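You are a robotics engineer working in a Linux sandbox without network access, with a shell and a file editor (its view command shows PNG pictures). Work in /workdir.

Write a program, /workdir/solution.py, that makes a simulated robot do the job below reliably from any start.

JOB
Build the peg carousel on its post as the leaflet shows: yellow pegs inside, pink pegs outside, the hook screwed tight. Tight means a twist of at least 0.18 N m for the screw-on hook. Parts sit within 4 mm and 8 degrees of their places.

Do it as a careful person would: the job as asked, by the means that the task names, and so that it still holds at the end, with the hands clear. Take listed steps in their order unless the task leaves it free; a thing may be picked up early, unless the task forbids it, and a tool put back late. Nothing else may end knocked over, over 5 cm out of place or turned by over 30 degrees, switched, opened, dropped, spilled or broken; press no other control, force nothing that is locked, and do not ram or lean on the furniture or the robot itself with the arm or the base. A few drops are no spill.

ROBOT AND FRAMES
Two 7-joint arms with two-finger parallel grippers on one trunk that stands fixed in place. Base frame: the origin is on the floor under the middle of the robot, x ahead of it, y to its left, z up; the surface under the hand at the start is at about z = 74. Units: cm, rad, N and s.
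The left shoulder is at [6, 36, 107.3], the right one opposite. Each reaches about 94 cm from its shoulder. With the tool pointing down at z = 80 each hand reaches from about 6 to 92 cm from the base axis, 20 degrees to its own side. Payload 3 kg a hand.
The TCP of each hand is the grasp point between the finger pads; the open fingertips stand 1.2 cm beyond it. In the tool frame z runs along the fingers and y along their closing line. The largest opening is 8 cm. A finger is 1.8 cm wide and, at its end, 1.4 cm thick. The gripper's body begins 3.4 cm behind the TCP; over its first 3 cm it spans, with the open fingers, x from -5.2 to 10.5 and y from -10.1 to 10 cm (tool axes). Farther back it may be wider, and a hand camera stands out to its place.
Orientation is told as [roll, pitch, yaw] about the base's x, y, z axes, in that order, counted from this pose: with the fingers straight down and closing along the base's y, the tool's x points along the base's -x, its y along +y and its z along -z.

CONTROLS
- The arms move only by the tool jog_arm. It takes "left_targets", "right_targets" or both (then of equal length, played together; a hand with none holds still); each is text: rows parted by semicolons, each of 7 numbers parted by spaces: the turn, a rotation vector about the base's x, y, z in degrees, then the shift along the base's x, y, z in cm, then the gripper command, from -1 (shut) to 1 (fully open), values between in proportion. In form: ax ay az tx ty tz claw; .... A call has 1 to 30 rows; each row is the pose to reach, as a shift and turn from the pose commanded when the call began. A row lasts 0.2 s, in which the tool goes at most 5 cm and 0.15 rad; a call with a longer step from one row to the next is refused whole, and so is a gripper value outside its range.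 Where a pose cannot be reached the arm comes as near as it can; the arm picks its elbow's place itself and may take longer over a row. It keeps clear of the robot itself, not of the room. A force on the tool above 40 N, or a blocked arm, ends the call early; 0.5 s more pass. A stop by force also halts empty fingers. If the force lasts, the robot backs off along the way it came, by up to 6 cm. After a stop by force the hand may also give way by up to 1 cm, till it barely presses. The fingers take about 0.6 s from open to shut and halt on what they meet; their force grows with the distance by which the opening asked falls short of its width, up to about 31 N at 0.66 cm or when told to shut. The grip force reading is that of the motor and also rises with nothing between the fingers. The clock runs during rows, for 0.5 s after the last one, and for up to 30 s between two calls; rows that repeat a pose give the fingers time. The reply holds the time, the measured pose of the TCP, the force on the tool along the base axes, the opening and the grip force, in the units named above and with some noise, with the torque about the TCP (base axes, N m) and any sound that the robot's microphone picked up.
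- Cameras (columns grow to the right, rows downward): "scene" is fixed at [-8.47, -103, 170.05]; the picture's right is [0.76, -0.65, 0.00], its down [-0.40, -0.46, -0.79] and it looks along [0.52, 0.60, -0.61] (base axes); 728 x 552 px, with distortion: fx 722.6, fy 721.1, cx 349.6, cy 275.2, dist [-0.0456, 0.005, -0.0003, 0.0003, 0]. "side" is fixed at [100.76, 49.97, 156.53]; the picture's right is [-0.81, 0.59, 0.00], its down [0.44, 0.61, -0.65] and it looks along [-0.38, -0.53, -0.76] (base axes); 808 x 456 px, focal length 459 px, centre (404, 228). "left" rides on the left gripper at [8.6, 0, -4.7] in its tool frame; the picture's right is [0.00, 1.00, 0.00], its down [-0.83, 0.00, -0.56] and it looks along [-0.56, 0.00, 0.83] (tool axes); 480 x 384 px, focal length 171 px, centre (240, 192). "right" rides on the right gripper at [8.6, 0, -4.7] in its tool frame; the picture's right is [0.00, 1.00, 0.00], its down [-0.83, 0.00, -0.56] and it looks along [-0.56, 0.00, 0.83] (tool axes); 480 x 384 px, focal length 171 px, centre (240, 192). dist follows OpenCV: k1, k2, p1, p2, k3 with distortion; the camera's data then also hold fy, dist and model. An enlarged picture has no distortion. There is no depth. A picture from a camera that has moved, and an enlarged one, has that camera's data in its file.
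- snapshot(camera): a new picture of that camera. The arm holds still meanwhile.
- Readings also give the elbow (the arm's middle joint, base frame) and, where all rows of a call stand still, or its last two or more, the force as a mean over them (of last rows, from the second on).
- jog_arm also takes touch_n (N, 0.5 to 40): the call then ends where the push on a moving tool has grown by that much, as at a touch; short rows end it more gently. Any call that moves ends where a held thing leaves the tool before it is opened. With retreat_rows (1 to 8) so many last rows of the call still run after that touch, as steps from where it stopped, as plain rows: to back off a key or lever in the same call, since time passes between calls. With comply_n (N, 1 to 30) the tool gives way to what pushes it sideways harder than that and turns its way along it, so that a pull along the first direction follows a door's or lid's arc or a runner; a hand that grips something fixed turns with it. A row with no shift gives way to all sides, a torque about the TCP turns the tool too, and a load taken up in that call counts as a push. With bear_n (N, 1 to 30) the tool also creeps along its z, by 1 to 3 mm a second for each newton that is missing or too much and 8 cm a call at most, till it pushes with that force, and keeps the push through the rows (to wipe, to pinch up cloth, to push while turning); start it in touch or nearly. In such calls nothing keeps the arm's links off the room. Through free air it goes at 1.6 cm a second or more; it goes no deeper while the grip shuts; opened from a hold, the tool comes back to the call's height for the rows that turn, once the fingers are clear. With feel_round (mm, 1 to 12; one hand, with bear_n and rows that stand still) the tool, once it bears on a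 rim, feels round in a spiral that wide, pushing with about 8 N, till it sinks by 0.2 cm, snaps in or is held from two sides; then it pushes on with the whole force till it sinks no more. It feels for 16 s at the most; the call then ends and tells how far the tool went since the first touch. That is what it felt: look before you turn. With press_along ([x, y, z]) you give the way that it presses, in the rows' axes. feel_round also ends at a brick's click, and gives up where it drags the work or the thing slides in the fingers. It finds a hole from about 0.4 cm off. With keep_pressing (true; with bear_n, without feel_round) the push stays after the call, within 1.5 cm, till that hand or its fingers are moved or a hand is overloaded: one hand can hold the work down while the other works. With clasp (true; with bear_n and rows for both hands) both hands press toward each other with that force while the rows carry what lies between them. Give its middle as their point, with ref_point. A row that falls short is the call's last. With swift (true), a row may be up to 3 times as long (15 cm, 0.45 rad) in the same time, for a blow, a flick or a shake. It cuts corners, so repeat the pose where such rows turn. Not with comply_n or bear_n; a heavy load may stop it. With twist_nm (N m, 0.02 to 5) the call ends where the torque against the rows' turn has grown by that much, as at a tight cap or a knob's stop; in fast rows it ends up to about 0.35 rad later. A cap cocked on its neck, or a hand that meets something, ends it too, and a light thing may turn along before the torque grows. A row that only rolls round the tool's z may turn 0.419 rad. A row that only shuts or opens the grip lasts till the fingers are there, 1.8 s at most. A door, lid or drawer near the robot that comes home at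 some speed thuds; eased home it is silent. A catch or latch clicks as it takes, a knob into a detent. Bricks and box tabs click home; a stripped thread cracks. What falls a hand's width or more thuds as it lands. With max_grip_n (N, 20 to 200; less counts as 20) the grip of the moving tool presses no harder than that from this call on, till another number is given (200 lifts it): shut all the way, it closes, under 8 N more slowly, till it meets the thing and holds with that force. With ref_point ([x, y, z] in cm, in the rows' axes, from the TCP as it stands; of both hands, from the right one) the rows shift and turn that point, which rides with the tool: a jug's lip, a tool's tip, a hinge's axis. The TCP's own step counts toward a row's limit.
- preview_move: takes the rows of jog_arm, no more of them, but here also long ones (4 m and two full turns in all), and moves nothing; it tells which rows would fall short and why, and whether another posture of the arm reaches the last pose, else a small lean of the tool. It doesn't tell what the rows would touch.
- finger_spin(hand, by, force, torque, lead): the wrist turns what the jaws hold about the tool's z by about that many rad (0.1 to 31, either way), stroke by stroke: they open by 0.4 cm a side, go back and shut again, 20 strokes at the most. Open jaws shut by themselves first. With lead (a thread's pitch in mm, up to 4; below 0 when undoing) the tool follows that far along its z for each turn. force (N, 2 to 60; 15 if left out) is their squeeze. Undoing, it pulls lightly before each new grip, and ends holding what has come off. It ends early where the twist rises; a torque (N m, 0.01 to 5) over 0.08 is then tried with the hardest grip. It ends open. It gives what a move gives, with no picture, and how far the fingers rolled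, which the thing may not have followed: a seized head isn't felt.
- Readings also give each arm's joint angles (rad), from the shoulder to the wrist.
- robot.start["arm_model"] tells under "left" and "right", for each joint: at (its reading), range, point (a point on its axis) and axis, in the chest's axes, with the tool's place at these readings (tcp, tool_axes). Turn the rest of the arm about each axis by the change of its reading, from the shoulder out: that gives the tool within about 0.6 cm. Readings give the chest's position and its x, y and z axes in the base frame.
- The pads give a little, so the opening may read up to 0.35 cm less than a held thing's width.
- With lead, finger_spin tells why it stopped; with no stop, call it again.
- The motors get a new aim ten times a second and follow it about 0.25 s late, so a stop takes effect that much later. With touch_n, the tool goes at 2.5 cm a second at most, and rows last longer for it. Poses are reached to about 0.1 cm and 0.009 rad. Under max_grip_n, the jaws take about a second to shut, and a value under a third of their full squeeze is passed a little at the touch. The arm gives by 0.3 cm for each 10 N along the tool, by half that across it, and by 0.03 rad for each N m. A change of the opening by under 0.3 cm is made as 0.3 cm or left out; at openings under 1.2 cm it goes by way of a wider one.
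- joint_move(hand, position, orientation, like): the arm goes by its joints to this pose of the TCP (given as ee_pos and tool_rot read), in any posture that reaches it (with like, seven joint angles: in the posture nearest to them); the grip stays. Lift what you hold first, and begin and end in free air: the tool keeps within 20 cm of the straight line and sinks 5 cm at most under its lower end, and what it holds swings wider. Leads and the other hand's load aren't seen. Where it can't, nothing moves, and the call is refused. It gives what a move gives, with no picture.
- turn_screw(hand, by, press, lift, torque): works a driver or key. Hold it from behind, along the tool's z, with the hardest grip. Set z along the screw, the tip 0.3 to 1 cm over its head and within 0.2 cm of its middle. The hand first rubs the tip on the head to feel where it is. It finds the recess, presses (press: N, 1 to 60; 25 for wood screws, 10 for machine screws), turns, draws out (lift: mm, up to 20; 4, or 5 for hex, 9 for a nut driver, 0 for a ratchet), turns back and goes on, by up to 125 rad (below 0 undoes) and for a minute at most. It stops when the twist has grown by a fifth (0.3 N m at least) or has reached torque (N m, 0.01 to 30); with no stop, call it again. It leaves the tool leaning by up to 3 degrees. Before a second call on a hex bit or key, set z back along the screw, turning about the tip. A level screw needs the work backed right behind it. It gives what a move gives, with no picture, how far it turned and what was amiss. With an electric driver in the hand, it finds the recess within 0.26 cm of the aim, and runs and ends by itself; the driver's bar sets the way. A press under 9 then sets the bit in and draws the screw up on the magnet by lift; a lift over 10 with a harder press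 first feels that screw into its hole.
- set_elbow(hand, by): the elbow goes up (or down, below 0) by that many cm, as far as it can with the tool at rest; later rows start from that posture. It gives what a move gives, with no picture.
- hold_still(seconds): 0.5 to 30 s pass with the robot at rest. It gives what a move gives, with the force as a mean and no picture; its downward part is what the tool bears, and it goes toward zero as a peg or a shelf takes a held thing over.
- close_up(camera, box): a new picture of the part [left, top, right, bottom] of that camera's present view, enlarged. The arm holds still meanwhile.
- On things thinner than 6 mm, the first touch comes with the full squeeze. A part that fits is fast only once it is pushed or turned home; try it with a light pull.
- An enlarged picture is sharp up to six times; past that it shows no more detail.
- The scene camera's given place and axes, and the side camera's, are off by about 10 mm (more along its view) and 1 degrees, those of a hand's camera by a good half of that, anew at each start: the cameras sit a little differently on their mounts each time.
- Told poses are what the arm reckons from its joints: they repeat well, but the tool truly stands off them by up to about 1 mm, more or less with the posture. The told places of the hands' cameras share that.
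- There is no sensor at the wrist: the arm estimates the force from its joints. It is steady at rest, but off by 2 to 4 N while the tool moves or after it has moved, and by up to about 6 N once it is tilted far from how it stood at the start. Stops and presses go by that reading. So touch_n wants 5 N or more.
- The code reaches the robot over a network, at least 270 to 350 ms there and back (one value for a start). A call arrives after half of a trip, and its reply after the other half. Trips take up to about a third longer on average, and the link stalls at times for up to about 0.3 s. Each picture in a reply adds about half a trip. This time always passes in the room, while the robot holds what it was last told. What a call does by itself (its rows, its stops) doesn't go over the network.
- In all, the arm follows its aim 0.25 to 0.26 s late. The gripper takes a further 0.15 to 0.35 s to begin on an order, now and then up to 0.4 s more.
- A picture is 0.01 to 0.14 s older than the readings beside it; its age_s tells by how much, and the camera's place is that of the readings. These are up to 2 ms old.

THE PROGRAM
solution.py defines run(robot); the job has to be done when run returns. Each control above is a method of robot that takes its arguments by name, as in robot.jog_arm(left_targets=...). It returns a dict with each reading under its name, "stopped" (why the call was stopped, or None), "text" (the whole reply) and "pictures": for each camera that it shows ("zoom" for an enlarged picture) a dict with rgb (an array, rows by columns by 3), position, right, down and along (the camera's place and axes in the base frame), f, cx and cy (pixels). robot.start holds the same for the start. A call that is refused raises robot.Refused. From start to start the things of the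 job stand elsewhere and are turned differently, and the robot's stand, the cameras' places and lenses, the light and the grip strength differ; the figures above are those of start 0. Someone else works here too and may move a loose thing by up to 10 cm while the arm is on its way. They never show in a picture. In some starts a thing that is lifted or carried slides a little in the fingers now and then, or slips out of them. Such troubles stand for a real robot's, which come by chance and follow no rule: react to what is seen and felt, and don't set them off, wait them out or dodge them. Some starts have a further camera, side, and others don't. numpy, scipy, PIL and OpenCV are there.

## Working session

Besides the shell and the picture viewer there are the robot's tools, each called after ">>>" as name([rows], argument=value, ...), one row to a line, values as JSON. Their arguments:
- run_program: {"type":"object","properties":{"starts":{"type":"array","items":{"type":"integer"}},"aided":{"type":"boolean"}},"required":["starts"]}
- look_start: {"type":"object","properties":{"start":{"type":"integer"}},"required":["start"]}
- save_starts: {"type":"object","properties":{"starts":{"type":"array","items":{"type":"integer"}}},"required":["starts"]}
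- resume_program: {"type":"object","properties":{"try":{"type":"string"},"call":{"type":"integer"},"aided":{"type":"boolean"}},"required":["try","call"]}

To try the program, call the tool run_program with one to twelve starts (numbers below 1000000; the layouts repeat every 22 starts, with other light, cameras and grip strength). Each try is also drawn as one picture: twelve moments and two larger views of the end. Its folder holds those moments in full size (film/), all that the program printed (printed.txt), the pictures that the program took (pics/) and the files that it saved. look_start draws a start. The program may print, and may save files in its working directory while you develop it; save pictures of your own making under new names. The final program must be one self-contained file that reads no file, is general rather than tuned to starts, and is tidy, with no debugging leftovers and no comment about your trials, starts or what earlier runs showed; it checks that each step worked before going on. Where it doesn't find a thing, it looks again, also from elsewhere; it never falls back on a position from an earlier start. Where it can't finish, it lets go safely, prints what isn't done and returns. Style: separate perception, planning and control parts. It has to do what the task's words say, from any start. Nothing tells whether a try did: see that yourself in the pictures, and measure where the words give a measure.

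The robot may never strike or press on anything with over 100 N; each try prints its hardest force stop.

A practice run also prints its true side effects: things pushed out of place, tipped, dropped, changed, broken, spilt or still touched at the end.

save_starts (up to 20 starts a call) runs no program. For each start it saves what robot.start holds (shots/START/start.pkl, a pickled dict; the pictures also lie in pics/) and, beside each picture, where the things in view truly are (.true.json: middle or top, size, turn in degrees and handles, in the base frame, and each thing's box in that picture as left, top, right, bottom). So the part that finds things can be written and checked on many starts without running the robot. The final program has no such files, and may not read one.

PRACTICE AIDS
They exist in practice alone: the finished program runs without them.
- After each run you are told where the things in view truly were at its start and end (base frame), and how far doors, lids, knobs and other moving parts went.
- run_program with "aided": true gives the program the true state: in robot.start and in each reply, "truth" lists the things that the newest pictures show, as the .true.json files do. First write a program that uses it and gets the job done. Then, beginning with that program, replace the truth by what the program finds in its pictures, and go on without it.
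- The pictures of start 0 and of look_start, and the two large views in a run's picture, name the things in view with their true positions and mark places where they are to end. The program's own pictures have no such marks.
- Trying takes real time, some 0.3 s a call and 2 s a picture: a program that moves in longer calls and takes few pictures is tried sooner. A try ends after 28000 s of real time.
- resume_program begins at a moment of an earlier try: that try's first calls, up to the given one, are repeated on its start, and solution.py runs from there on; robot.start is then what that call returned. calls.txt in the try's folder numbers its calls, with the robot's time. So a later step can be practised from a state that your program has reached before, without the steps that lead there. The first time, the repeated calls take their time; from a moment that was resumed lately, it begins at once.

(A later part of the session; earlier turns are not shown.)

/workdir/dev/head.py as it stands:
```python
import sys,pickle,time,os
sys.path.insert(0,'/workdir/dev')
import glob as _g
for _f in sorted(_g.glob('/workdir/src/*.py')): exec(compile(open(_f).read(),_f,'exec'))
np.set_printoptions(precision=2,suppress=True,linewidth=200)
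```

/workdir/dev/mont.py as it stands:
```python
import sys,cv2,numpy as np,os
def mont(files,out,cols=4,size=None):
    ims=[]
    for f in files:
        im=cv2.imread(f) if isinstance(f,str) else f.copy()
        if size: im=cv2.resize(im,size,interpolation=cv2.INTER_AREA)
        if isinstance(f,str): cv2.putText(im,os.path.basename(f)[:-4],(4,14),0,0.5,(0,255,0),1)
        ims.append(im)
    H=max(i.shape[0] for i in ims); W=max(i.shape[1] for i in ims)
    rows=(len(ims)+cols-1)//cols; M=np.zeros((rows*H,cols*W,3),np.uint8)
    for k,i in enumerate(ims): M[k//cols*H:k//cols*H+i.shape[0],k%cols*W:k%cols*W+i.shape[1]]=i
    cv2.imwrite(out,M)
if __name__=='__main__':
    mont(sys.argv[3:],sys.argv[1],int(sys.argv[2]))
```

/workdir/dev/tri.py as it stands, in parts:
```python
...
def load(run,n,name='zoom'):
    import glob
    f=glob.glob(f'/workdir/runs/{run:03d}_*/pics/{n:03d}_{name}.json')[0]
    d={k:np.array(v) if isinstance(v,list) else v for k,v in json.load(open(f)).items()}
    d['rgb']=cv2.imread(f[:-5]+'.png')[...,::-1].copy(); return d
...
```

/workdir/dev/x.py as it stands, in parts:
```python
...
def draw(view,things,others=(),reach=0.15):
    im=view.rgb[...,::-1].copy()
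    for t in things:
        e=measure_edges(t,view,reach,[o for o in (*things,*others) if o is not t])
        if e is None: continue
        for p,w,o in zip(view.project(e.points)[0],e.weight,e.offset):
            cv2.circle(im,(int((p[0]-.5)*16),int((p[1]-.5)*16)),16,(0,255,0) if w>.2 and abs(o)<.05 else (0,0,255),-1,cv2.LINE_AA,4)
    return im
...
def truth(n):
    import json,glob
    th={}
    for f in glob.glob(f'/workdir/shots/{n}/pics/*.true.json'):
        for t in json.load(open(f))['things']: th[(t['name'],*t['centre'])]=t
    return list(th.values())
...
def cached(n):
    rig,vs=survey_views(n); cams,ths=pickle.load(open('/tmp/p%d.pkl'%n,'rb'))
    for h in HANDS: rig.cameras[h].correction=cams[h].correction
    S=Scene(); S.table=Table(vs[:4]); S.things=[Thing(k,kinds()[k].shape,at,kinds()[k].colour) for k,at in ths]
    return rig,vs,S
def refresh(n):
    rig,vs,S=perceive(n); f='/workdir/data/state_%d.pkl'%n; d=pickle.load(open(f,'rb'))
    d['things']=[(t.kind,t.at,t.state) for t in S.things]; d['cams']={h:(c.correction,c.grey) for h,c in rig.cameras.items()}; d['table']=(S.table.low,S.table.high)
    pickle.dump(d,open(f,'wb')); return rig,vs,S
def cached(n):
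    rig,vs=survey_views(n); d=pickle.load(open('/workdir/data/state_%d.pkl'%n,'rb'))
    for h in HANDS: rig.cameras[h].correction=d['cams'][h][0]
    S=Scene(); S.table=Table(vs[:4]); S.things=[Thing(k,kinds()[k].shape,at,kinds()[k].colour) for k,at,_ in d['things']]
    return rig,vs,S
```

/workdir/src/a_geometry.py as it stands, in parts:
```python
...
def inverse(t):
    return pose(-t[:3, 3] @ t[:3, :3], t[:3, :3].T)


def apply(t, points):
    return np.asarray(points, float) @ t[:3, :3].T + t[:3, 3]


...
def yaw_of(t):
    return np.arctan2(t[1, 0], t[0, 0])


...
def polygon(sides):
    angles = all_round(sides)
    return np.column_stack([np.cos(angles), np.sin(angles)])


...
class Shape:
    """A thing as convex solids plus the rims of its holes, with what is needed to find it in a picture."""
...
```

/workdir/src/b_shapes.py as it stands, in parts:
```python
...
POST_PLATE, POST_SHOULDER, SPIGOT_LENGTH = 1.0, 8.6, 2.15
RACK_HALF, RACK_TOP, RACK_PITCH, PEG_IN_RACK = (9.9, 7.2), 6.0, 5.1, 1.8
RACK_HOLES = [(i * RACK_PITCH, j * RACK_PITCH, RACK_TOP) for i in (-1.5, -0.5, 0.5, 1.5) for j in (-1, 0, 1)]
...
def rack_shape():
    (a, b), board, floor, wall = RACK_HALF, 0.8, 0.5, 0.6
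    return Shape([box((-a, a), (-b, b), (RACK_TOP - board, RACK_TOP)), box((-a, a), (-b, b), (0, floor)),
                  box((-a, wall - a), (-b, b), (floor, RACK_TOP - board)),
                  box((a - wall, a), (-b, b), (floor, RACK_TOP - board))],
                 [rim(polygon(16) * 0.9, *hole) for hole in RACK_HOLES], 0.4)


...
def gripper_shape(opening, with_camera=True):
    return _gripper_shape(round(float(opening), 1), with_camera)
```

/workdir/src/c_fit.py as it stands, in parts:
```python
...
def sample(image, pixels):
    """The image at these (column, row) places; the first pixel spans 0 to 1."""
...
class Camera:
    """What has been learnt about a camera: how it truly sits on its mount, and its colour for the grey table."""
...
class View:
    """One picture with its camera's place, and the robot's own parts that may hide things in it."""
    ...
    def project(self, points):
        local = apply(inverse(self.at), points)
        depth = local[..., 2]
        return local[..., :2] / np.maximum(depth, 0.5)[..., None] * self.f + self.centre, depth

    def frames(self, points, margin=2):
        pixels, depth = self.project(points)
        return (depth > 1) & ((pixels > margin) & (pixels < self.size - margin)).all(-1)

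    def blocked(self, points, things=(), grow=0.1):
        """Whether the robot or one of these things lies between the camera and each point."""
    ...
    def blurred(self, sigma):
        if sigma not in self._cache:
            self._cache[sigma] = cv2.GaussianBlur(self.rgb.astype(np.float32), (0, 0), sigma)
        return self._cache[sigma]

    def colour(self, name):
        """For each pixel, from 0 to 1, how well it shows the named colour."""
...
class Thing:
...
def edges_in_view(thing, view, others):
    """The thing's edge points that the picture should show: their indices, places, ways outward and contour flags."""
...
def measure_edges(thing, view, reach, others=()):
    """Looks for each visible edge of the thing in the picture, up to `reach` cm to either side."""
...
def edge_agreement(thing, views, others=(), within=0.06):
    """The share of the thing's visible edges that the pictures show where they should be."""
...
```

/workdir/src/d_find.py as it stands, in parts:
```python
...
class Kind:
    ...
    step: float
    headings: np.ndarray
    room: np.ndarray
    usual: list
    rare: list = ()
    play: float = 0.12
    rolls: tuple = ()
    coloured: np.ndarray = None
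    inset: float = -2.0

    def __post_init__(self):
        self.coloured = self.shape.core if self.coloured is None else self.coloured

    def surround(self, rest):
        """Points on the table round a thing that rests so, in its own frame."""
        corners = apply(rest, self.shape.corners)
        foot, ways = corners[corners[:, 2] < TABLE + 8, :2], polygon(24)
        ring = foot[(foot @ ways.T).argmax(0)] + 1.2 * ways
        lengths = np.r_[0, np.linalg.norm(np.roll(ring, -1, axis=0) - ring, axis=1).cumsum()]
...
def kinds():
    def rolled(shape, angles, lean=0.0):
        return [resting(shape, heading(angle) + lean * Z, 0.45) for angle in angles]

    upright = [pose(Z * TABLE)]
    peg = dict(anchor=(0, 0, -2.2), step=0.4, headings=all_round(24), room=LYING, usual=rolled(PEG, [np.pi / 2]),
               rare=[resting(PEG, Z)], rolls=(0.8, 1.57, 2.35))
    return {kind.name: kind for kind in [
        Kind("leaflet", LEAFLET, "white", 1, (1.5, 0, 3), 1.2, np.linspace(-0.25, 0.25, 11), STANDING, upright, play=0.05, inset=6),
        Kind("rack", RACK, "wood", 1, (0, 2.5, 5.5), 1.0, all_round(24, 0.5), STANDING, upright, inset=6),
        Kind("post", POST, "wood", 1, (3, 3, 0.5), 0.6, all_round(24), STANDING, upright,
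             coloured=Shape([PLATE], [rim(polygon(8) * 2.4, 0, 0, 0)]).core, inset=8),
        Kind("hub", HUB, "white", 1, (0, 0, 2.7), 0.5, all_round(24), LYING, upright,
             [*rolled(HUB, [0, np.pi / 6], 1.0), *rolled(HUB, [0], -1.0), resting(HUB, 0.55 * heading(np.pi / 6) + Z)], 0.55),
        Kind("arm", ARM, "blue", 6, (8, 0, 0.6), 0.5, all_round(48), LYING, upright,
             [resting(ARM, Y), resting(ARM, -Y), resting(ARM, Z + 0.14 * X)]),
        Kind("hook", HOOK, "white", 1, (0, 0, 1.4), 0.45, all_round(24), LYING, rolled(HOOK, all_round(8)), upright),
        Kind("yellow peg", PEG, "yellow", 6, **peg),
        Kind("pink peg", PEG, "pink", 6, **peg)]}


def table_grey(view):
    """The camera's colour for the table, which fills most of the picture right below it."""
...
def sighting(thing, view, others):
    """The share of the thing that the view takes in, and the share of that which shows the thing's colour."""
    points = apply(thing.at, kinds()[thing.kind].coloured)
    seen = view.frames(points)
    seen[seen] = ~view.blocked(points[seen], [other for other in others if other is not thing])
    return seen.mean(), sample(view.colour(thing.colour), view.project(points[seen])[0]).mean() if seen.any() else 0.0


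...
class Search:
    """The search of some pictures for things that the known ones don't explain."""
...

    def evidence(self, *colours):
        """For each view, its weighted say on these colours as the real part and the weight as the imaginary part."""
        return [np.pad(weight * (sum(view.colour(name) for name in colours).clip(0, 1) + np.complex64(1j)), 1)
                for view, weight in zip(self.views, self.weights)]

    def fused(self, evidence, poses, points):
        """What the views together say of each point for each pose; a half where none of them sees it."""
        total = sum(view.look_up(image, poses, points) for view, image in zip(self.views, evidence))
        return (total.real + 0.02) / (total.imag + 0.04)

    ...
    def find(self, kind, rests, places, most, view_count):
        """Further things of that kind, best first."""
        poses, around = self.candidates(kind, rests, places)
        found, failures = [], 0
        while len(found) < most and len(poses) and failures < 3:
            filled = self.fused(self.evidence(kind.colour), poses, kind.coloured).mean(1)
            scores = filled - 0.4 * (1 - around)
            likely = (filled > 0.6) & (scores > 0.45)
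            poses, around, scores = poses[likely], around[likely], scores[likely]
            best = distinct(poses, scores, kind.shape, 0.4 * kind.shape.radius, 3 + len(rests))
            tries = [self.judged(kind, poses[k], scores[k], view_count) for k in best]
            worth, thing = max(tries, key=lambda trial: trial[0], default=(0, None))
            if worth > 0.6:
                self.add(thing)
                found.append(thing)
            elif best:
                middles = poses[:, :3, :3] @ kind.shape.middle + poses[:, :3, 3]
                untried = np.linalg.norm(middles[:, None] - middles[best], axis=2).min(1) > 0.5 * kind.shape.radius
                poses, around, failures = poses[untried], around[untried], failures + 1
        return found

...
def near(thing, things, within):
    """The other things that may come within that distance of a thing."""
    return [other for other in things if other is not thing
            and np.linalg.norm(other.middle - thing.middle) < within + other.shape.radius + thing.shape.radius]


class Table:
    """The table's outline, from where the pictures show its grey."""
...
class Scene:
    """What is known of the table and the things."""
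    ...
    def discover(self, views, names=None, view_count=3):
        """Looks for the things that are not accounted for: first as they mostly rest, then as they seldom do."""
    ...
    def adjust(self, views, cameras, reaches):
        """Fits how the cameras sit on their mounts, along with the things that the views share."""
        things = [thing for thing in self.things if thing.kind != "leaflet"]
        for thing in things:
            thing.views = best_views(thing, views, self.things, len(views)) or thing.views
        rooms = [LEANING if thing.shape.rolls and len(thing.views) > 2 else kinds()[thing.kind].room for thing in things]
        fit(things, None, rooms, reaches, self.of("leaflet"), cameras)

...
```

View /workdir/pics/m.png

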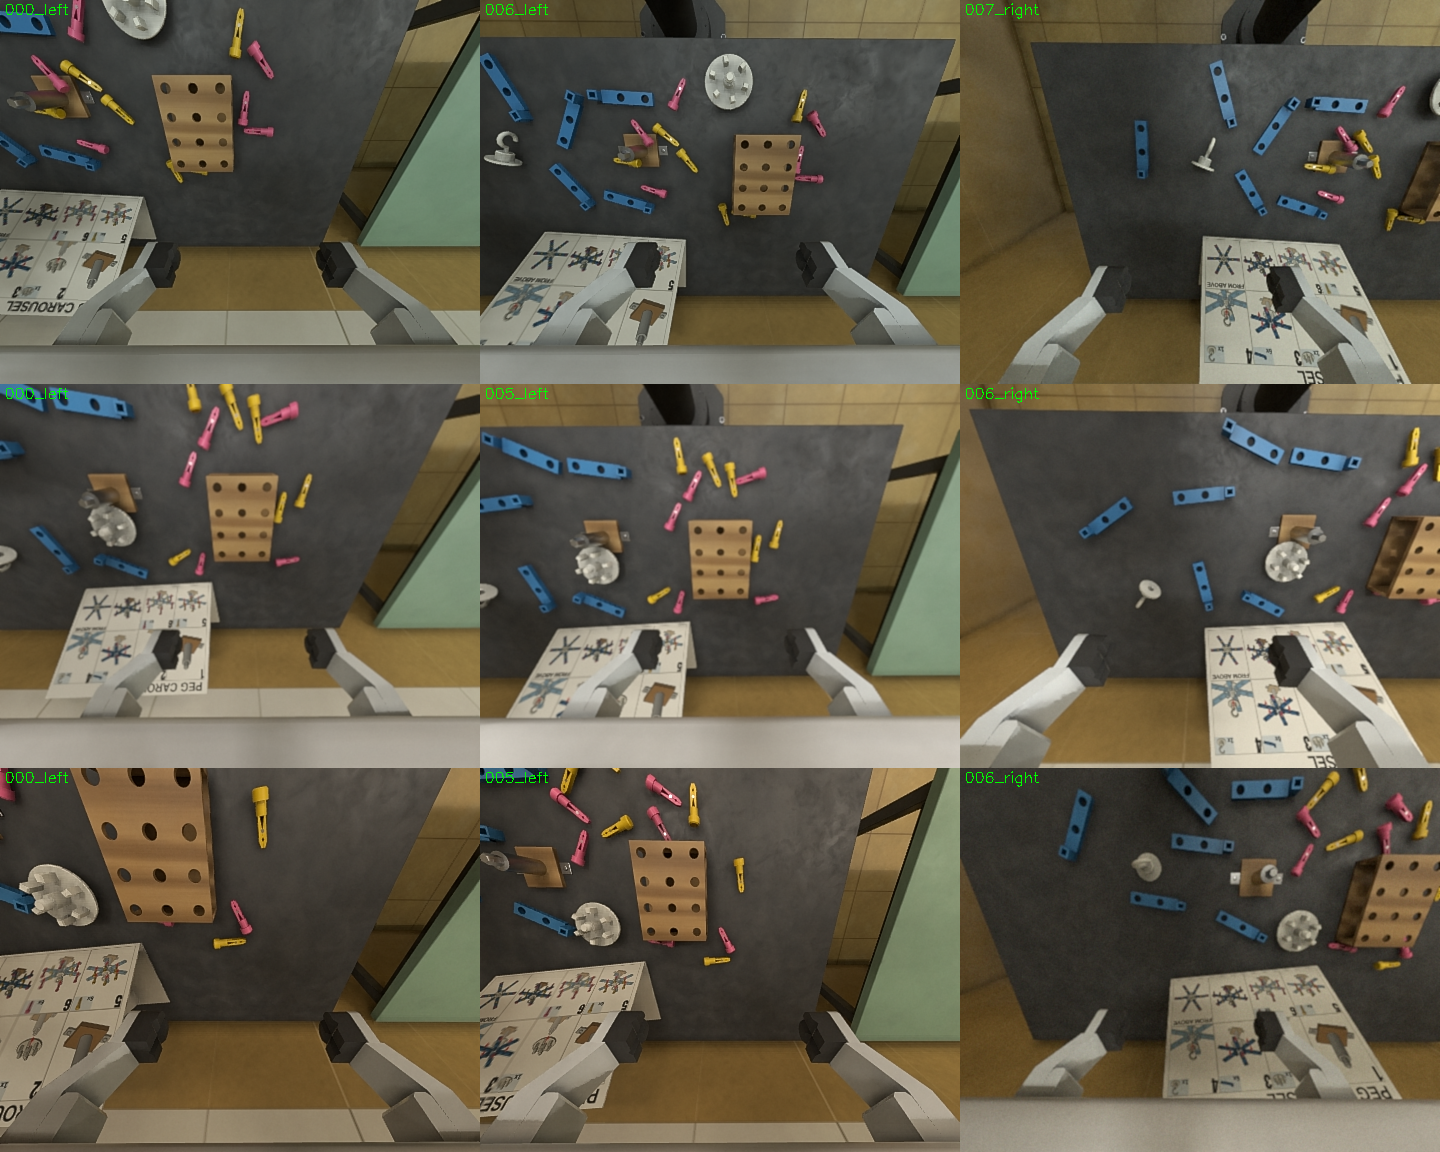

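```bash
cd /workdir; cat dev/tri.py; cat runs/022_start5/pics/006_left.json | head -c 600; echo; cat >> dev/x.py <<'EOF'
def run_views(run,count=None,cams=None):
    import json
    cams=cams or {h:Camera() for h in HANDS}; out=[]; tools=dict(PARKED)
    for f in sorted(_g.glob('/workdir/runs/%s/pics/*.png'%run)):
        h=f[:-4].split('_')[-1]
        if h not in HANDS: continue
        j=json.load(open(f[:-4]+'.json')); p=dict(j,rgb=cv2.imread(f)[...,::-1].copy())
        v=View(p,cams[h]); v.hand=h; v.name=os.path.basename(f); tools[h]=v.told@inverse(CAMERA_MOUNT); v.tools=dict(tools); out.append(v)
        if len(out)==count: break
    for k,v in enumerate(out):
        t=out[min(k|1,len(out)-1)].tools
        v.blockers=[Thing('gripper',gripper_shape(8,False),v.tools[v.hand]),Thing('gripper',gripper_shape(8),t[OTHER[v.hand]])]
    for v in out[2:4]: v.camera.grey=table_grey(v)
    return out
EOF
cat > dev/t.py <<'EOF'
exec(open('/workdir/dev/x.py').read())
_j=Search.judged
def j(s,kind,at,score,vc):
    r=_j(s,kind,at,score,vc); t=r[1]; print('   ',kind.name,at[:3,3],'%.0f'%np.degrees(yaw_of(at)),'score %.2f worth %.2f'%(score,r[0]),t.at[:3,3],'%.0f'%np.degrees(yaw_of(t.at)),len(t.views)); return r
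Search.judged=j
for n in (5,9,10):
    vs=run_views('022_start%d'%n,4); S=Scene(); S.table=Table(vs); print(n,S.table.low,S.table.high)
    S.discover(vs,S.FIXTURES,1); print([t.kind for t in S.things])
EOF
python3 dev/t.py
```

```text
import json,numpy as np,cv2
def load(run,n,name='zoom'):
    import glob
    f=glob.glob(f'/workdir/runs/{run:03d}_*/pics/{n:03d}_{name}.json')[0]
    d={k:np.array(v) if isinstance(v,list) else v for k,v in json.load(open(f)).items()}
    d['rgb']=cv2.imread(f[:-5]+'.png')[...,::-1].copy(); return d
def ray(d,u,v):
    r=d['along']+d['right']*(u-d['cx'])/d['f']+d['down']*(v-d['cy'])/d['f']; return d['position'],r/np.linalg.norm(r)
def tri(obs):
    A=np.zeros((3,3));b=np.zeros(3)
    for d,u,v in obs:
        o,r=ray(d,u,v);P=np.eye(3)-np.outer(r,r);A+=P;b+=P@o
    return np.linalg.solve(A,b)
def onz(d,u,v,z):
    o,r=ray(d,u,v); return o+r*(z-o[2])/r[2]
{"position": [47.82, 20.0, 118.61], "right": [-0.0021, 1.0, 0.0006], "down": [0.9396, 0.0017, 0.3421], "along": [0.3421, 0.0012, -0.9396], "f": 171.3, "cx": 240.0, "cy": 192.0, "age_s": 0.095}
5 [ 29. -70.] [103.  69.]
    leaflet [ 79.1  -12.33  74.  ] -3 score 0.76 worth 0.80 [ 79.84 -11.62  74.  ] -4 1
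    leaflet [77.95 -3.63 74.  ] -14 score 0.64 worth 0.47 [77.99 -2.97 74.  ] -16 1
    leaflet [ 87.5  -16.07  74.  ] 3 score 0.61 worth 0.58 [ 87.64 -16.57  74.  ] -0 1
    leaflet [ 76.75 -22.37  74.  ] 14 score 0.60 worth 0.41 [ 75.68 -20.83  74.  ] 12 1
    rack [59.  30.5 74. ] 0 score 0.74 worth 0.80 [58.53 30.35 74.  ] -0 1
    rack [59.33 30.48 74.  ] 172 score 0.63 worth 0.75 [58.6  30.36 74.  ] 179 1
    rack [58.96 29.69 74.  ] 22 score 0.60 worth 0.41 [60.11 29.82 74.  ] 18 1
    rack [61.25 31.17 74.  ] 150 score 0.59 worth 0.40 [60.75 29.76 74.  ] 151 1
['leaflet', 'rack']
9 [ 29. -80.] [101.  58.]
    leaflet [ 80.3  -10.47  74.  ] 3 score 0.84 worth 0.79 [ 80.12 -11.18  74.  ] 3 1
    leaflet [ 81.51 -21.35  74.  ] 6 score 0.69 worth 0.57 [ 80.94 -21.29  74.  ] 4 1
    leaflet [80.3   0.33 74.  ] 3 score 0.68 worth 0.53 [79.66  2.01 74.  ] 4 1
    leaflet [76.73 -5.3  74.  ] -11 score 0.67 worth 0.43 [76.76 -5.43 74.  ] -11 1
    rack [59.  20.5 74. ] 0 score 0.67 worth 0.53 [59.23 20.23 74.  ] -1 1
    rack [60.33 20.48 74.  ] 172 score 0.60 worth 0.53 [59.35 20.33 74.  ] 179 1
    rack [58.96 18.69 74.  ] 22 score 0.59 worth 0.36 [60.06 19.5  74.  ] 16 1
    rack [56.5 20.  74. ] 90 score 0.58 worth 0.35 [56.67 20.06 74.  ] 90 1
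    post [53.8 16.8 74. ] -90 score 0.77 worth 0.46 [53.8  16.36 74.  ] -90 1
    post [53.8 16.8 74. ] 90 score 0.75 worth 0.46 [53.8  16.36 74.  ] 90 1
    post [53.8 24.  74. ] 90 score 0.75 worth 0.42 [53.8  24.08 74.  ] 90 1
    post [53.8 24.  74. ] -90 score 0.74 worth 0.42 [53.8  24.08 74.  ] -90 1
    post [67. 24. 74.] -90 score 0.73 worth 0.43 [66.22 24.25 74.  ] -84 1
    post [67. 24. 74.] 90 score 0.73 worth 0.41 [66.25 24.19 74.  ] 93 1
    post [67. 24. 74.] 180 score 0.72 worth 0.41 [66.19 24.26 74.  ] -175 1
    post [67.  23.4 74. ] 0 score 0.72 worth 0.41 [66.21 24.24 74.  ] 3 1
    post [65.76 18.   74.  ] -45 score 0.71 worth 0.42 [65.7  17.96 74.  ] -45 1
    post [64.6 16.8 74. ] -90 score 0.71 worth 0.52 [65.06 16.41 74.  ] -91 1
    post [59.2 16.8 74. ] 0 score 0.70 worth 0.46 [59.53 15.95 74.  ] -7 1
    post [65.3 17.3 74. ] -120 score 0.70 worth 0.42 [65.17 17.06 74.  ] -117 1
['leaflet']
10 [ 24. -88.] [92. 49.]
    leaflet [ 66.91 -20.95  74.  ] 6 score 0.74 worth 0.77 [ 68.02 -21.2   74.  ] 6 1
    leaflet [ 68.13 -31.9   74.  ] 11 score 0.64 worth 0.65 [ 68.83 -29.24  74.  ] 6 1
    leaflet [ 64.55 -12.03  74.  ] -14 score 0.63 worth 0.43 [ 66.03 -13.46  74.  ] -16 1
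    leaflet [ 64.53 -12.7   74.  ] 11 score 0.56 worth 0.52 [ 66.06 -10.95  74.  ] 9 1
    rack [49.   9.5 74. ] 0 score 0.65 worth 0.70 [47.65  9.78 74.  ] -1 1
    rack [49.33  9.48 74.  ] 172 score 0.61 worth 0.66 [47.94  9.77 74.  ] 179 1
    rack [49.98  8.52 74.  ] 128 score 0.55 worth 0.39 [49.05  8.81 74.  ] 126 1
    rack [48.25  9.17 74.  ] 150 score 0.55 worth 0.40 [46.89  8.9  74.  ] 156 1
['leaflet', 'rack']
```

```bash
cd /workdir; cat > dev/t.py <<'EOF'
exec(open('/workdir/dev/x.py').read())
ims=[]
for n in (0,4,7):
    rig,vs,S=cached(n); R=S.the('rack')
    vs=sorted(vs,key=lambda v:-sighting(R,v,S.things)[0]**2/np.linalg.norm(v.eye-R.middle))[:3]
    for v in vs[:2]:
        im=draw(v,[R],S.things); p=v.project(apply(R.at,RACK.corners))[0]; c=((p.min(0)+p.max(0))/2); r=np.ptp(p,axis=0).max()/2+5
        k=240/r; M=np.array([[k,0,240-c[0]*k],[0,k,240-c[1]*k]])
        im=cv2.warpAffine(v.rgb[...,::-1].copy(),M,(480,480),flags=cv2.INTER_CUBIC)
        e=measure_edges(R,v,.15,[t for t in S.things if t is not R])
        for q,w,o in zip(v.project(e.points)[0],e.weight,e.offset): cv2.circle(im,(int((q[0]-.5-c[0])*k+240),int((q[1]-.5-c[1])*k+240)),1,(0,255,0) if w>.2 and abs(o)<.1 else (0,0,255),-1)
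        ims.append(im)
mont(ims,'pics/m.png',3)
EOF
python3 dev/t.py; sed -n 1,40p dev/measure.py
```

```text
import sys; sys.path.insert(0,'/workdir/dev')
for f in('a_geometry','c_fit'): exec(open(f'/workdir/src/{f}.py').read())
from tri import load
from mont import mont
np.set_printoptions(precision=3,suppress=True,linewidth=200)
_p=pieces; _mem={'on':None,'list':None,'i':0}
def pieces(length,spacing):
    if _mem['on']=='use':
        _mem['i']+=1; return _mem['list'][_mem['i']-1]
    r=_p(length,spacing)
    if _mem['on']=='rec': _mem['list'].append(r)
    return r
def arm(L=12.45,w=1.35,t=1.3,bx=1.05,by=.92,h=2.8,sx=.6,sy=.5,h1=5.45,h2=10.75,r=.85):
    return Shape([box((bx,L),(-w,w),(0,t)),box((-bx,bx),(-by,by),(0,h))],[rim(SQUARE*(sx,sy),0,0,h),rim(polygon(20)*r,h1,0,t),rim(polygon(20)*r,h2,0,t)])
def hub(R=5.1,z0=2.4,z1=2.9,pr=3.6,px=.57,py=.47,pz=5.5,pc=5.15,tx=.42,ty=.33,br=1.2,bz=5.7,sr=.8,sz=7.15,st=.62):
    pins=[Solid(SQUARE,[(z1,px,py),(pc,px,py),(pz,tx,ty)],turn(Z*k*np.pi/3)@pose((pr,0,0))) for k in range(6)]
    return Shape([lathe([(z0,R),(z1,R)],48),lathe([(z1,br),(bz,br)]),lathe([(bz,sr),(sz,sr),(7.4,st)]),*pins])
def peg(hr=1.1,hz=1.35,hc=.2,ht=.92,sr=.78,sz=3.05,cw=.65,ct=.45,cz=6.0,tw=.3,tt=.45):
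    return Shape([lathe([(-hz,hr),(-hc,hr),(0,ht)]),lathe([(-sz,sr),(-hz,sr)]),Solid(SQUARE,[(-6.9,tw,tt),(-cz,cw,ct),(-sz,cw,ct)])])
def post(b=3.8,t=1.0,r=1.4,H=9.0,hr=.92,hz=1.7,hh=1.95,ht=.7,tx=1.1,ty=6.0,tz=.25):
    return Shape([box((-b,b),(-b,b),(0,t)),box((-tx,tx),(-ty,ty),(0,tz)),lathe([(t,r),(H,r)]),lathe([(H,hr),(H+hz,hr),(H+hh,ht)],6)])
def hook(R=2.9,t=.45,cr=1.45,cz=2.15,ch=2.35,ct=1.25,sr=.4,sz=3.4,rz=5.2,rr=1.5,rx=0,tr=.45,a0=-1.3,a1=3.2):
    an=np.linspace(a0,a1,11); P=np.column_stack([rx+rr*np.cos(an),0*an,rz+rr*np.sin(an)])
    P=np.vstack([(0,0,sz),P])
    return Shape([lathe([(0,R),(t,R)],40),lathe([(t,cr),(cz,cr),(ch,ct)])],soft=[rod((0,0,ch),(0,0,sz),sr),*[rod(a,b,tr) for a,b in zip(P,P[1:])]])
def rack(a=9.4,b=6.9,H=6.5,t=.8,px=4.7,py=4.7,r=.9,w=.6,f=.5):
    return Shape([box((-a,a),(-b,b),(H-t,H)),box((-a,a),(-b,b),(0,f)),box((-a,-a+w),(-b,b),(f,H-t)),box((a-w,a),(-b,b),(f,H-t))],[rim(polygon(16)*r,i*px,j*py,H) for i in(-1.5,-.5,.5,1.5) for j in(-1,0,1)],0.4)
def draw(view,things,others=()):
    im=view.rgb[...,::-1].copy()
    for t in things:
        e=measure_edges(t,view,0.15,[o for o in (*things,*others) if o is not t])
        if e is None: continue
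        for p,w,o in zip(view.project(e.points)[0],e.weight,e.offset):
            cv2.circle(im,(int((p[0]-.5)*16),int((p[1]-.5)*16)),14,(0,255,0) if w>.2 and abs(o)<.05 else (0,0,255),-1,cv2.LINE_AA,4)
    return im
import inspect
class Par:
    def __init__(s,fn,colour,ats,views,loose,fixed=(),**kw):
        s.fn=fn; s.d={k:v.default for k,v in inspect.signature(fn).parameters.items()}; s.d.update(kw); s.d0=dict(s.d)
        s.free=[k for k in s.d if k not in fixed]; s.views=views; s.loose=loose
```

View /workdir/pics/m.png

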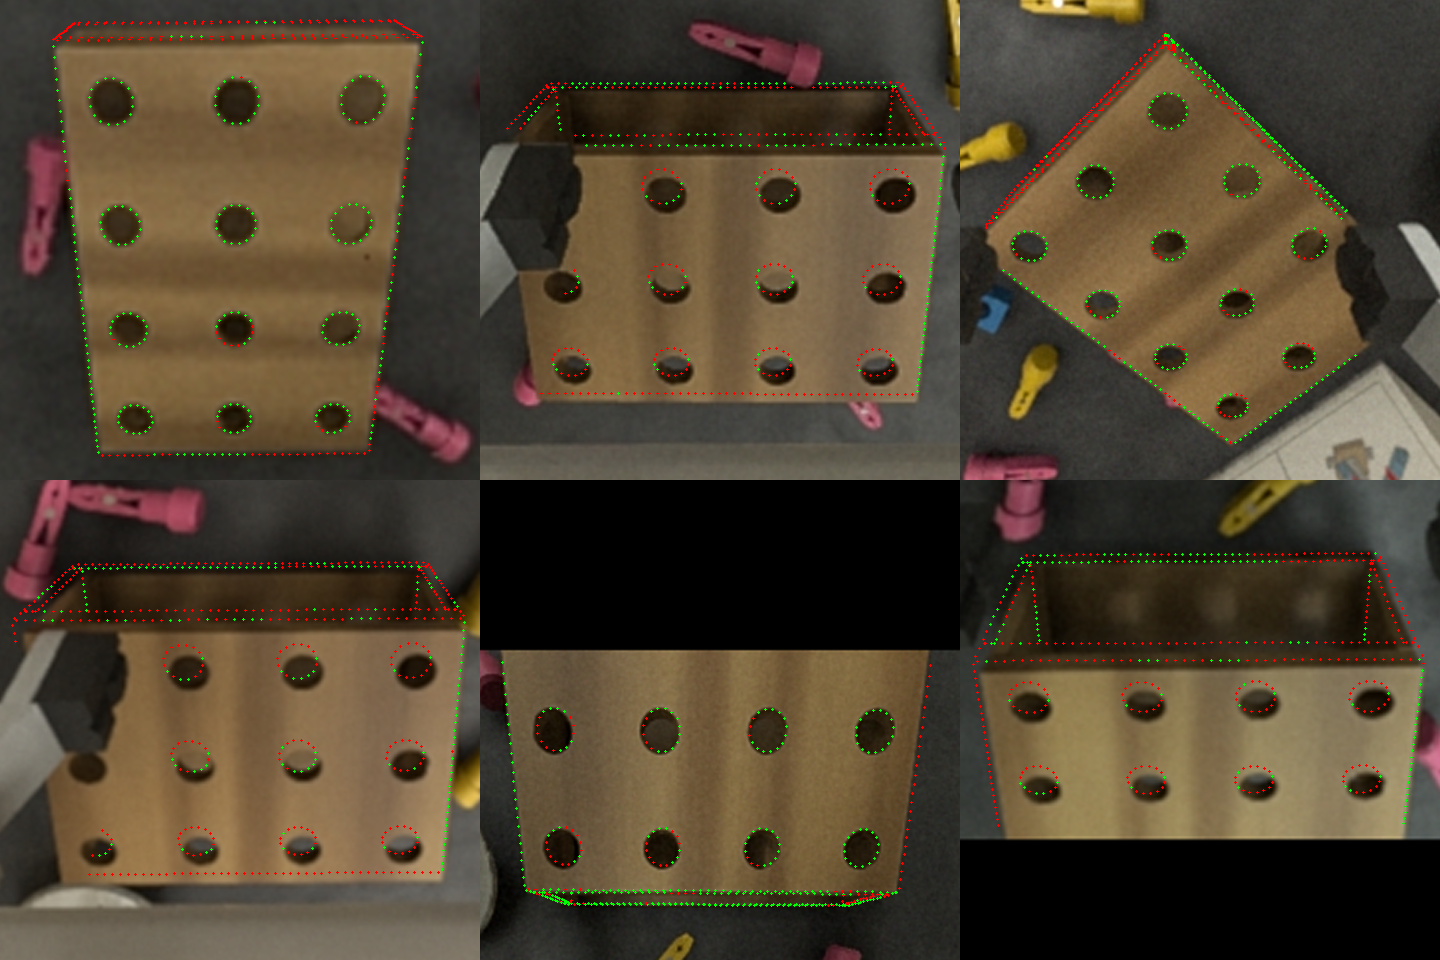

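```bash
cd /workdir; cat > dev/t.py <<'EOF'
exec(open('/workdir/dev/x.py').read())
def rack(a=9.7,b=7.0,H=6.6,t=.8,px=5.0,py=5.0,r=.9,w=.6,f=.5):
    return Shape([box((-a,a),(-b,b),(H-t,H)),box((-a,a),(-b,b),(0,f)),box((-a,-a+w),(-b,b),(f,H-t)),box((a-w,a),(-b,b),(f,H-t))],[rim(polygon(16)*r,i*px,j*py,H) for i in(-1.5,-.5,.5,1.5) for j in(-1,0,1)],0.4)
D=[]
for n in (0,4,7,2):
    rig,vs,S=cached(n); R=S.the('rack'); S.things.remove(R)
    S.things.append(Thing('leaflet',rack(),R.at)); S.adjust(vs,list(rig.cameras.values()),(.15,.12)); S.things.pop()
    D.append((R.at,[v for v in vs if sighting(R,v,S.things)[0]>.4],near(R,S.things,10)))
def score(p):
    sh=rack(**p); tot=0;ag=[]
    for at,vs,o in D:
        t=Thing('rack',sh,at,'wood'); fit([t],vs,[STANDING],(.3,),o)
        for v in vs:
            e=measure_edges(t,v,.2,o)
            if e is not None: tot+=(e.length*np.minimum(2*e.weight,1)*np.exp(-(e.offset/(.03+.5*e.pixel))**2)).sum()/e.length.sum()
        ag.append(edge_agreement(t,vs,o))
    return tot,np.round(ag,2)
p=dict(a=9.7,b=7.0,H=6.6,t=.8,px=5.0,py=5.0,r=.9,w=.6,f=.5); best,ag=score(p); print(best,ag)
for step in (.2,.1,.05):
    for k in p:
        for sg in (1,-1):
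            while True:
                q=dict(p); q[k]=round(q[k]+sg*step*(.3 if k in('px','py','r') else 1),3)
                if q[k]<.1: break
                s,a=score(q)
                if s>best: best,ag,p=s,a,q
                else: break
    print(p,round(best,2),ag,flush=True)
EOF
time python3 dev/t.py
```

```text
9.998263202024376 [0.89 0.8  0.74 0.77]
{'a': 9.5, 'b': 7.0, 'H': 6.4, 't': 0.6, 'px': 5.0, 'py': 5.0, 'r': 0.84, 'w': 0.8, 'f': 0.5} 12.65 [0.94 0.9  0.9  0.72]
{'a': 9.5, 'b': 7.0, 'H': 6.4, 't': 0.7, 'px': 5.03, 'py': 5.0, 'r': 0.87, 'w': 0.8, 'f': 0.5} 12.73 [0.95 0.91 0.91 0.69]
{'a': 9.5, 'b': 7.0, 'H': 6.45, 't': 0.7, 'px': 5.015, 'py': 4.985, 'r': 0.855, 'w': 0.75, 'f': 0.6} 12.84 [0.95 0.91 0.91 0.69]
real	0m36.046s
user	0m41.685s
sys	0m0.168s
```

```bash
cd /workdir; python3 - <<'EOF'
p='src/b_shapes.py'; s=open(p).read()
s=s.replace("(9.9, 7.2), 6.0, 5.1, 1.8","(9.5, 7.0), 6.45, 5.0, 1.4").replace("RACK_HALF, 0.8, 0.5, 0.6","RACK_HALF, 0.7, 0.55, 0.8").replace("polygon(16) * 0.9, *hole","polygon(16) * 0.86, *hole")
open(p,'w').write(s)
EOF
cat > dev/t.py <<'EOF'
exec(open('/workdir/dev/x.py').read())
ims=[]
for n in (5,9,10):
    vs=run_views('022_start%d'%n,4)
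    for v in vs[2:4]:
        ims+=[np.dstack([v.colour('white'),v.colour('grey')*.3,v.colour('wood')]).__mul__(255).astype(np.uint8)[:290]]
        print(n,v.camera.grey)
mont(ims,'pics/m.png',3)
v=vs[3]; p=v.project(np.array([[46,-22,75.],[46,-17.5,75],[41,-22,75],[47,9,80.4]]))[0]; c=sample(v.blurred(.7),p)/v.camera.grey; print(p,c,c/c.sum(1)[:,None])
EOF
python3 dev/t.py
```

```text
5 [51.81 53.32 50.86]
5 [51.54 52.47 49.3 ]
9 [68.99 67.13 63.43]
9 [63.65 62.39 58.89]
10 [56.52 51.67 45.17]
10 [43.9  41.75 36.3 ]
[[290.41 121.31]
 [309.47 121.32]
 [292.64  97.42]
 [445.68 125.31]] [[1.96 1.61 1.18]
 [2.99 2.47 1.86]
 [2.55 2.13 1.7 ]
 [1.49 1.1  0.63]] [[0.41 0.34 0.25]
 [0.41 0.34 0.25]
 [0.4  0.33 0.27]
 [0.46 0.34 0.2 ]]
```

View /workdir/pics/m.png

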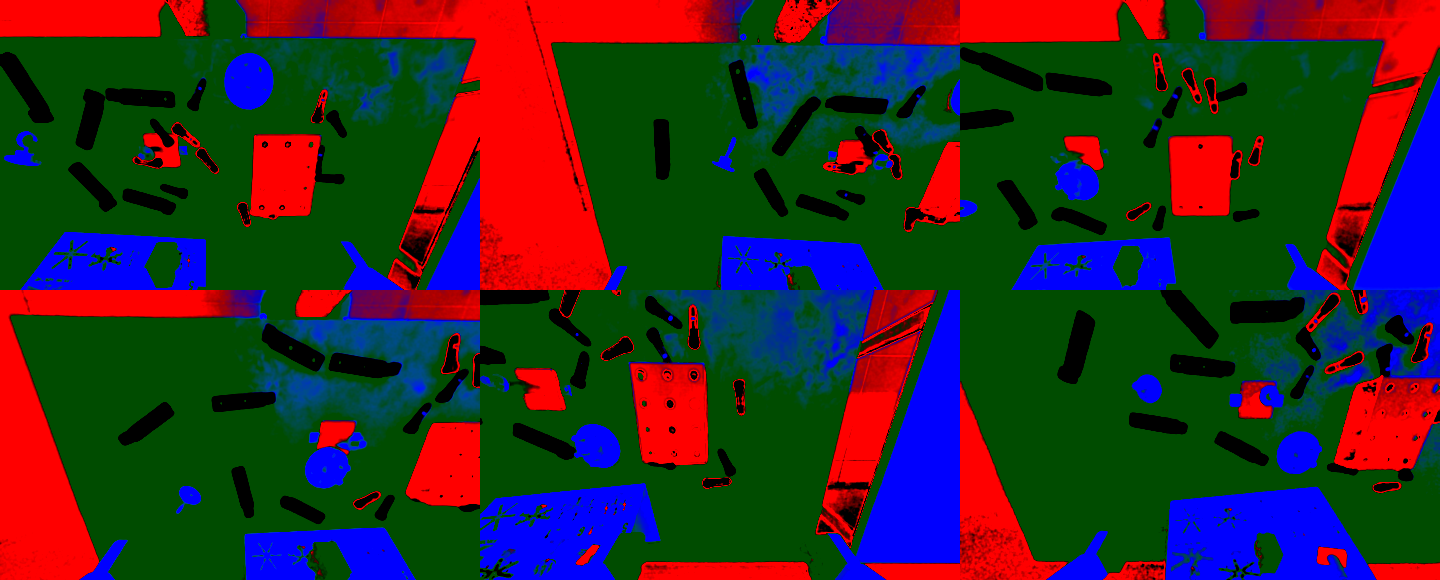

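```bash
cd /workdir; python3 - <<'EOF'
p='src/d_find.py'; s=open(p).read()
s=s.replace('''    def evidence(self, *colours):
        """For each view, its weighted say on these colours as the real part and the weight as the imaginary part."""
        return [np.pad(weight * (sum(view.colour(name) for name in colours).clip(0, 1) + np.complex64(1j)), 1)
                for view, weight in zip(self.views, self.weights)]
''','''    def evidence(self, *colours):
        """For each view, its weighted say on these colours as the real part and the weight as the imaginary part."""
        def shown(view, names):
            return sum((view.colour(name) for name in names), np.float32(0)).clip(0, 1)

        covers = ("white", *VIVID) if colours == ("wood",) else ()
        return [np.pad(weight * (1 - shown(view, covers)) * (shown(view, colours) + np.complex64(1j)), 1)
                for view, weight in zip(self.views, self.weights)]
''')
s=s.replace('''    inset: float = -2.0
''','''    inset: float = -2.0
    doubt: float = 0.0
''')
s=s.replace("likely = (filled > 0.6) & (scores > 0.45)","likely = (filled > 0.6 - kind.doubt) & (scores > 0.45 - kind.doubt)")
s=s.replace("if worth > 0.6:","if worth > 0.6 - kind.doubt:")
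s=s.replace("STANDING, upright, inset=6),","STANDING, upright, inset=6, doubt=0.1),").replace("inset=8),","inset=8, doubt=0.1),")
open(p,'w').write(s)
EOF
cat > dev/t.py <<'EOF'
exec(open('/workdir/dev/x.py').read())
_j=Search.judged
def j(s,kind,at,score,vc):
    r=_j(s,kind,at,score,vc); t=r[1]
    if kind.name!='leaflet': print('   ',kind.name,at[:3,3],'%.0f'%np.degrees(yaw_of(at)),'score %.2f worth %.2f'%(score,r[0]),t.at[:3,3],'%.0f'%np.degrees(yaw_of(t.at)),len(t.views))
    return r
Search.judged=j
for n in (5,9,10):
    vs=run_views('022_start%d'%n,4); S=Scene(); S.table=Table(vs); print(n,S.table.low,S.table.high)
    S.discover(vs,S.FIXTURES,1); print([t.kind for t in S.things])
EOF
python3 dev/t.py
```

```text
5 [ 29. -70.] [103.  69.]
    rack [59.  30.5 74. ] 0 score 0.77 worth 0.93 [58.43 30.55 73.99] -0 1
    rack [58.33 30.48 74.  ] 172 score 0.67 worth 0.90 [58.45 30.57 73.99] 180 1
    rack [56.5 31.  74. ] 90 score 0.63 worth 0.43 [55.97 31.49 74.  ] 90 1
    rack [60.17 30.75 74.  ] 60 score 0.62 worth 0.40 [59.17 31.01 74.  ] 63 1
    post [53.2  0.4 74. ] 180 score 0.66 worth 0.84 [52.8   0.56 74.  ] 180 1
    post [53.8  0.4 74. ] 0 score 0.66 worth 0.83 [54.09  0.09 74.  ] -1 1
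    post [52.7  0.5 74. ] -30 score 0.63 worth 0.64 [52.93  0.96 74.  ] -25 1
    post [53.2  0.4 74. ] 90 score 0.62 worth 0.74 [52.86  1.   74.  ] 91 1
['leaflet', 'rack', 'post']
9 [ 29. -80.] [101.  58.]
    rack [59.  20.5 74. ] 0 score 0.70 worth 0.71 [58.87 20.12 74.  ] 1 1
    rack [58.33 20.48 74.  ] 172 score 0.67 worth 0.71 [58.88 20.2  74.  ] 180 1
    rack [56.5 22.  74. ] 90 score 0.61 worth 0.53 [56.42 22.77 74.  ] 90 1
    rack [58.65 18.59 74.  ] 15 score 0.61 worth 0.41 [58.93 19.61 74.  ] 7 1
    post [52.6 -9.6 74. ] 180 score 0.59 worth 0.81 [ 52.1  -10.16  74.  ] 180 1
    post [53.13 -9.92 74.  ] -15 score 0.58 worth 0.66 [ 52.19 -10.24  74.  ] -7 1
    post [53.2 -9.6 74. ] 90 score 0.56 worth 0.68 [ 52.16 -10.18  74.  ] 89 1
    post [53.1 -9.1 74. ] 150 score 0.53 worth 0.58 [ 52.25 -10.05  74.  ] 155 1
['leaflet', 'rack', 'post']
10 [ 24. -88.] [92. 49.]
    rack [49.   9.5 74. ] 0 score 0.71 worth 0.67 [47.7  10.05 74.  ] -1 1
    rack [49.33  9.48 74.  ] 172 score 0.64 worth 0.63 [47.99 10.04 74.  ] 179 1
    rack [51.5  8.  74. ] 90 score 0.60 worth 0.62 [50.02  7.52 74.  ] 90 1
    rack [47.52  8.98 74.  ] 142 score 0.58 worth 0.42 [46.82  8.83 74.  ] 137 1
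    post [ 43.33 -20.92  74.  ] -15 score 0.60 worth 0.72 [ 43.92 -20.51  74.  ] -7 1
    post [ 44.  -20.6  74. ] 180 score 0.57 worth 0.81 [ 43.9  -20.48  74.  ] 178 1
    post [ 42.8 -20.6  74. ] -90 score 0.57 worth 0.68 [ 43.77 -20.45  74.  ] -93 1
    post [ 43.4 -20.6  74. ] 90 score 0.56 worth 0.73 [ 43.9  -20.58  74.  ] 89 1
['leaflet', 'rack', 'post']
```

```bash
cd /workdir; cat > dev/refresh.py <<'EOF'
import os; os.environ['OMP_NUM_THREADS']=os.environ['OPENBLAS_NUM_THREADS']='1'
exec(open('/workdir/dev/x.py').read()); cv2.setNumThreads(1)
for n in sys.argv[1:]: refresh(int(n)); sys.stdout.flush()
EOF
(python3 dev/refresh.py 0 2 3 4 6 & python3 dev/refresh.py 1 7 8 11; wait)
```

```text
1 miss [] err med 0.11 max 0.28 worst agree 0.78 yellow peg post ([68.0, -10.0], 180.0) 32s
0 miss [] err med 0.11 max 0.16 worst agree 0.74 pink peg post ([62.9, -15.0], -179.8) 32s
7 miss [] err med 0.12 max 0.82 worst agree 0.55 pink peg post ([63.0, -15.0], 0.2) 32s
2 miss [('yellow peg', 2)] err med 0.09 max 18.61 worst agree 0.83 yellow peg post ([58.0, -5.0], -0.1) 33s
8 miss [] err med 0.16 max 0.57 worst agree 0.76 pink peg post ([67.9, -15.1], -180.0) 32s
3 miss [] err med 0.12 max 0.45 worst agree 0.81 pink peg post ([58.0, -25.0], -179.8) 31s
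11 miss [] err med 0.13 max 0.20 worst agree 0.85 yellow peg post ([58.0, -19.9], -179.7) 32s
4 miss [] err med 0.05 max 0.12 worst agree 0.71 pink peg post ([63.0, -20.0], 180.0) 34s
6 miss [('pink peg', 1)] err med 0.08 max 0.14 worst agree 0.78 yellow peg post ([63.0, -20.0], -179.9) 37s
```

```bash
cd /workdir; cat >> dev/x.py <<'EOF'
def crop(v,c,rad,things=(),size=240):
    p,d=v.project(np.array(c,float)); r=rad*v.f/d; k=size/2/r; h=size/2
    im=cv2.warpAffine(v.rgb[...,::-1].copy(),np.array([[k,0,h-(p[0]-.5)*k],[0,k,h-(p[1]-.5)*k]]),(size,size),flags=cv2.INTER_CUBIC)
    for t in things:
        if np.linalg.norm(t.middle-c)<rad*2+t.shape.radius:
            for u in (v.project(edges_in_view(t,v,near(t,things,12))[1])[0]-p)*k+h:
                if 0<=u[0]<size and 0<=u[1]<size: im[int(u[1]),int(u[0])]=(0,255,0)
    return im
def crops(vs,c,rad,things=(),count=3):
    c=np.array(c,float); ok=[v for v in vs if v.frames(c[None],10)[0] and not v.blocked(c[None])[0]]
    ims=[crop(v,c,rad,things) for v in sorted(ok,key=lambda v:np.linalg.norm(v.eye-c)/v.f**.5)[:count]]
    return ims+[np.zeros((240,240,3),np.uint8)]*(count-len(ims))
EOF
cat > dev/t.py <<'EOF'
exec(open('/workdir/dev/x.py').read())
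ims=[]
for n in (2,3,7,8):
    rig,vs,S=cached(n)
    for t in truth(n):
        c=[x for x in S.things if x.kind.split()[-1]==t['name'].split()[-1]]; e=min(np.linalg.norm(x.middle-t['centre']) for x in c)
        if e>.4: print(n,t['name'],t['centre'],t.get('size'),'%.2f'%e); ims+=crops(vs,t['centre'],7,S.things)
rig,vs,S=cached(6); ims+=crops(vs,S.the('rack').middle,15,S.things); ims+=crops(vs,(49,15,75),9,S.things); print([t.middle for t in S.of('pink peg')])
mont(ims,'pics/m.png',6)
EOF
python3 dev/t.py
```

```text
2 swivel peg [74.7, 23.4, 74.8] [2.2, 2.2, 6.9] 7.51
2 swivel peg [63.5, -8.4, 75.5] [2.2, 2.2, 6.9] 18.61
3 swivel peg [54.2, -19.2, 75.4] [2.2, 2.2, 6.9] 0.45
7 swivel peg [66.3, -17.8, 75.9] [2.2, 2.2, 6.9] 0.82
8 swivel peg [75.4, 25.2, 75.7] [2.2, 2.2, 6.9] 0.57
[array([77.15, 21.49, 75.05]), array([75.56,  1.01, 74.86]), array([57.46, -6.79, 74.81]), array([78.6 , -8.67, 74.85]), array([60.89,  9.92, 78.35])]
```

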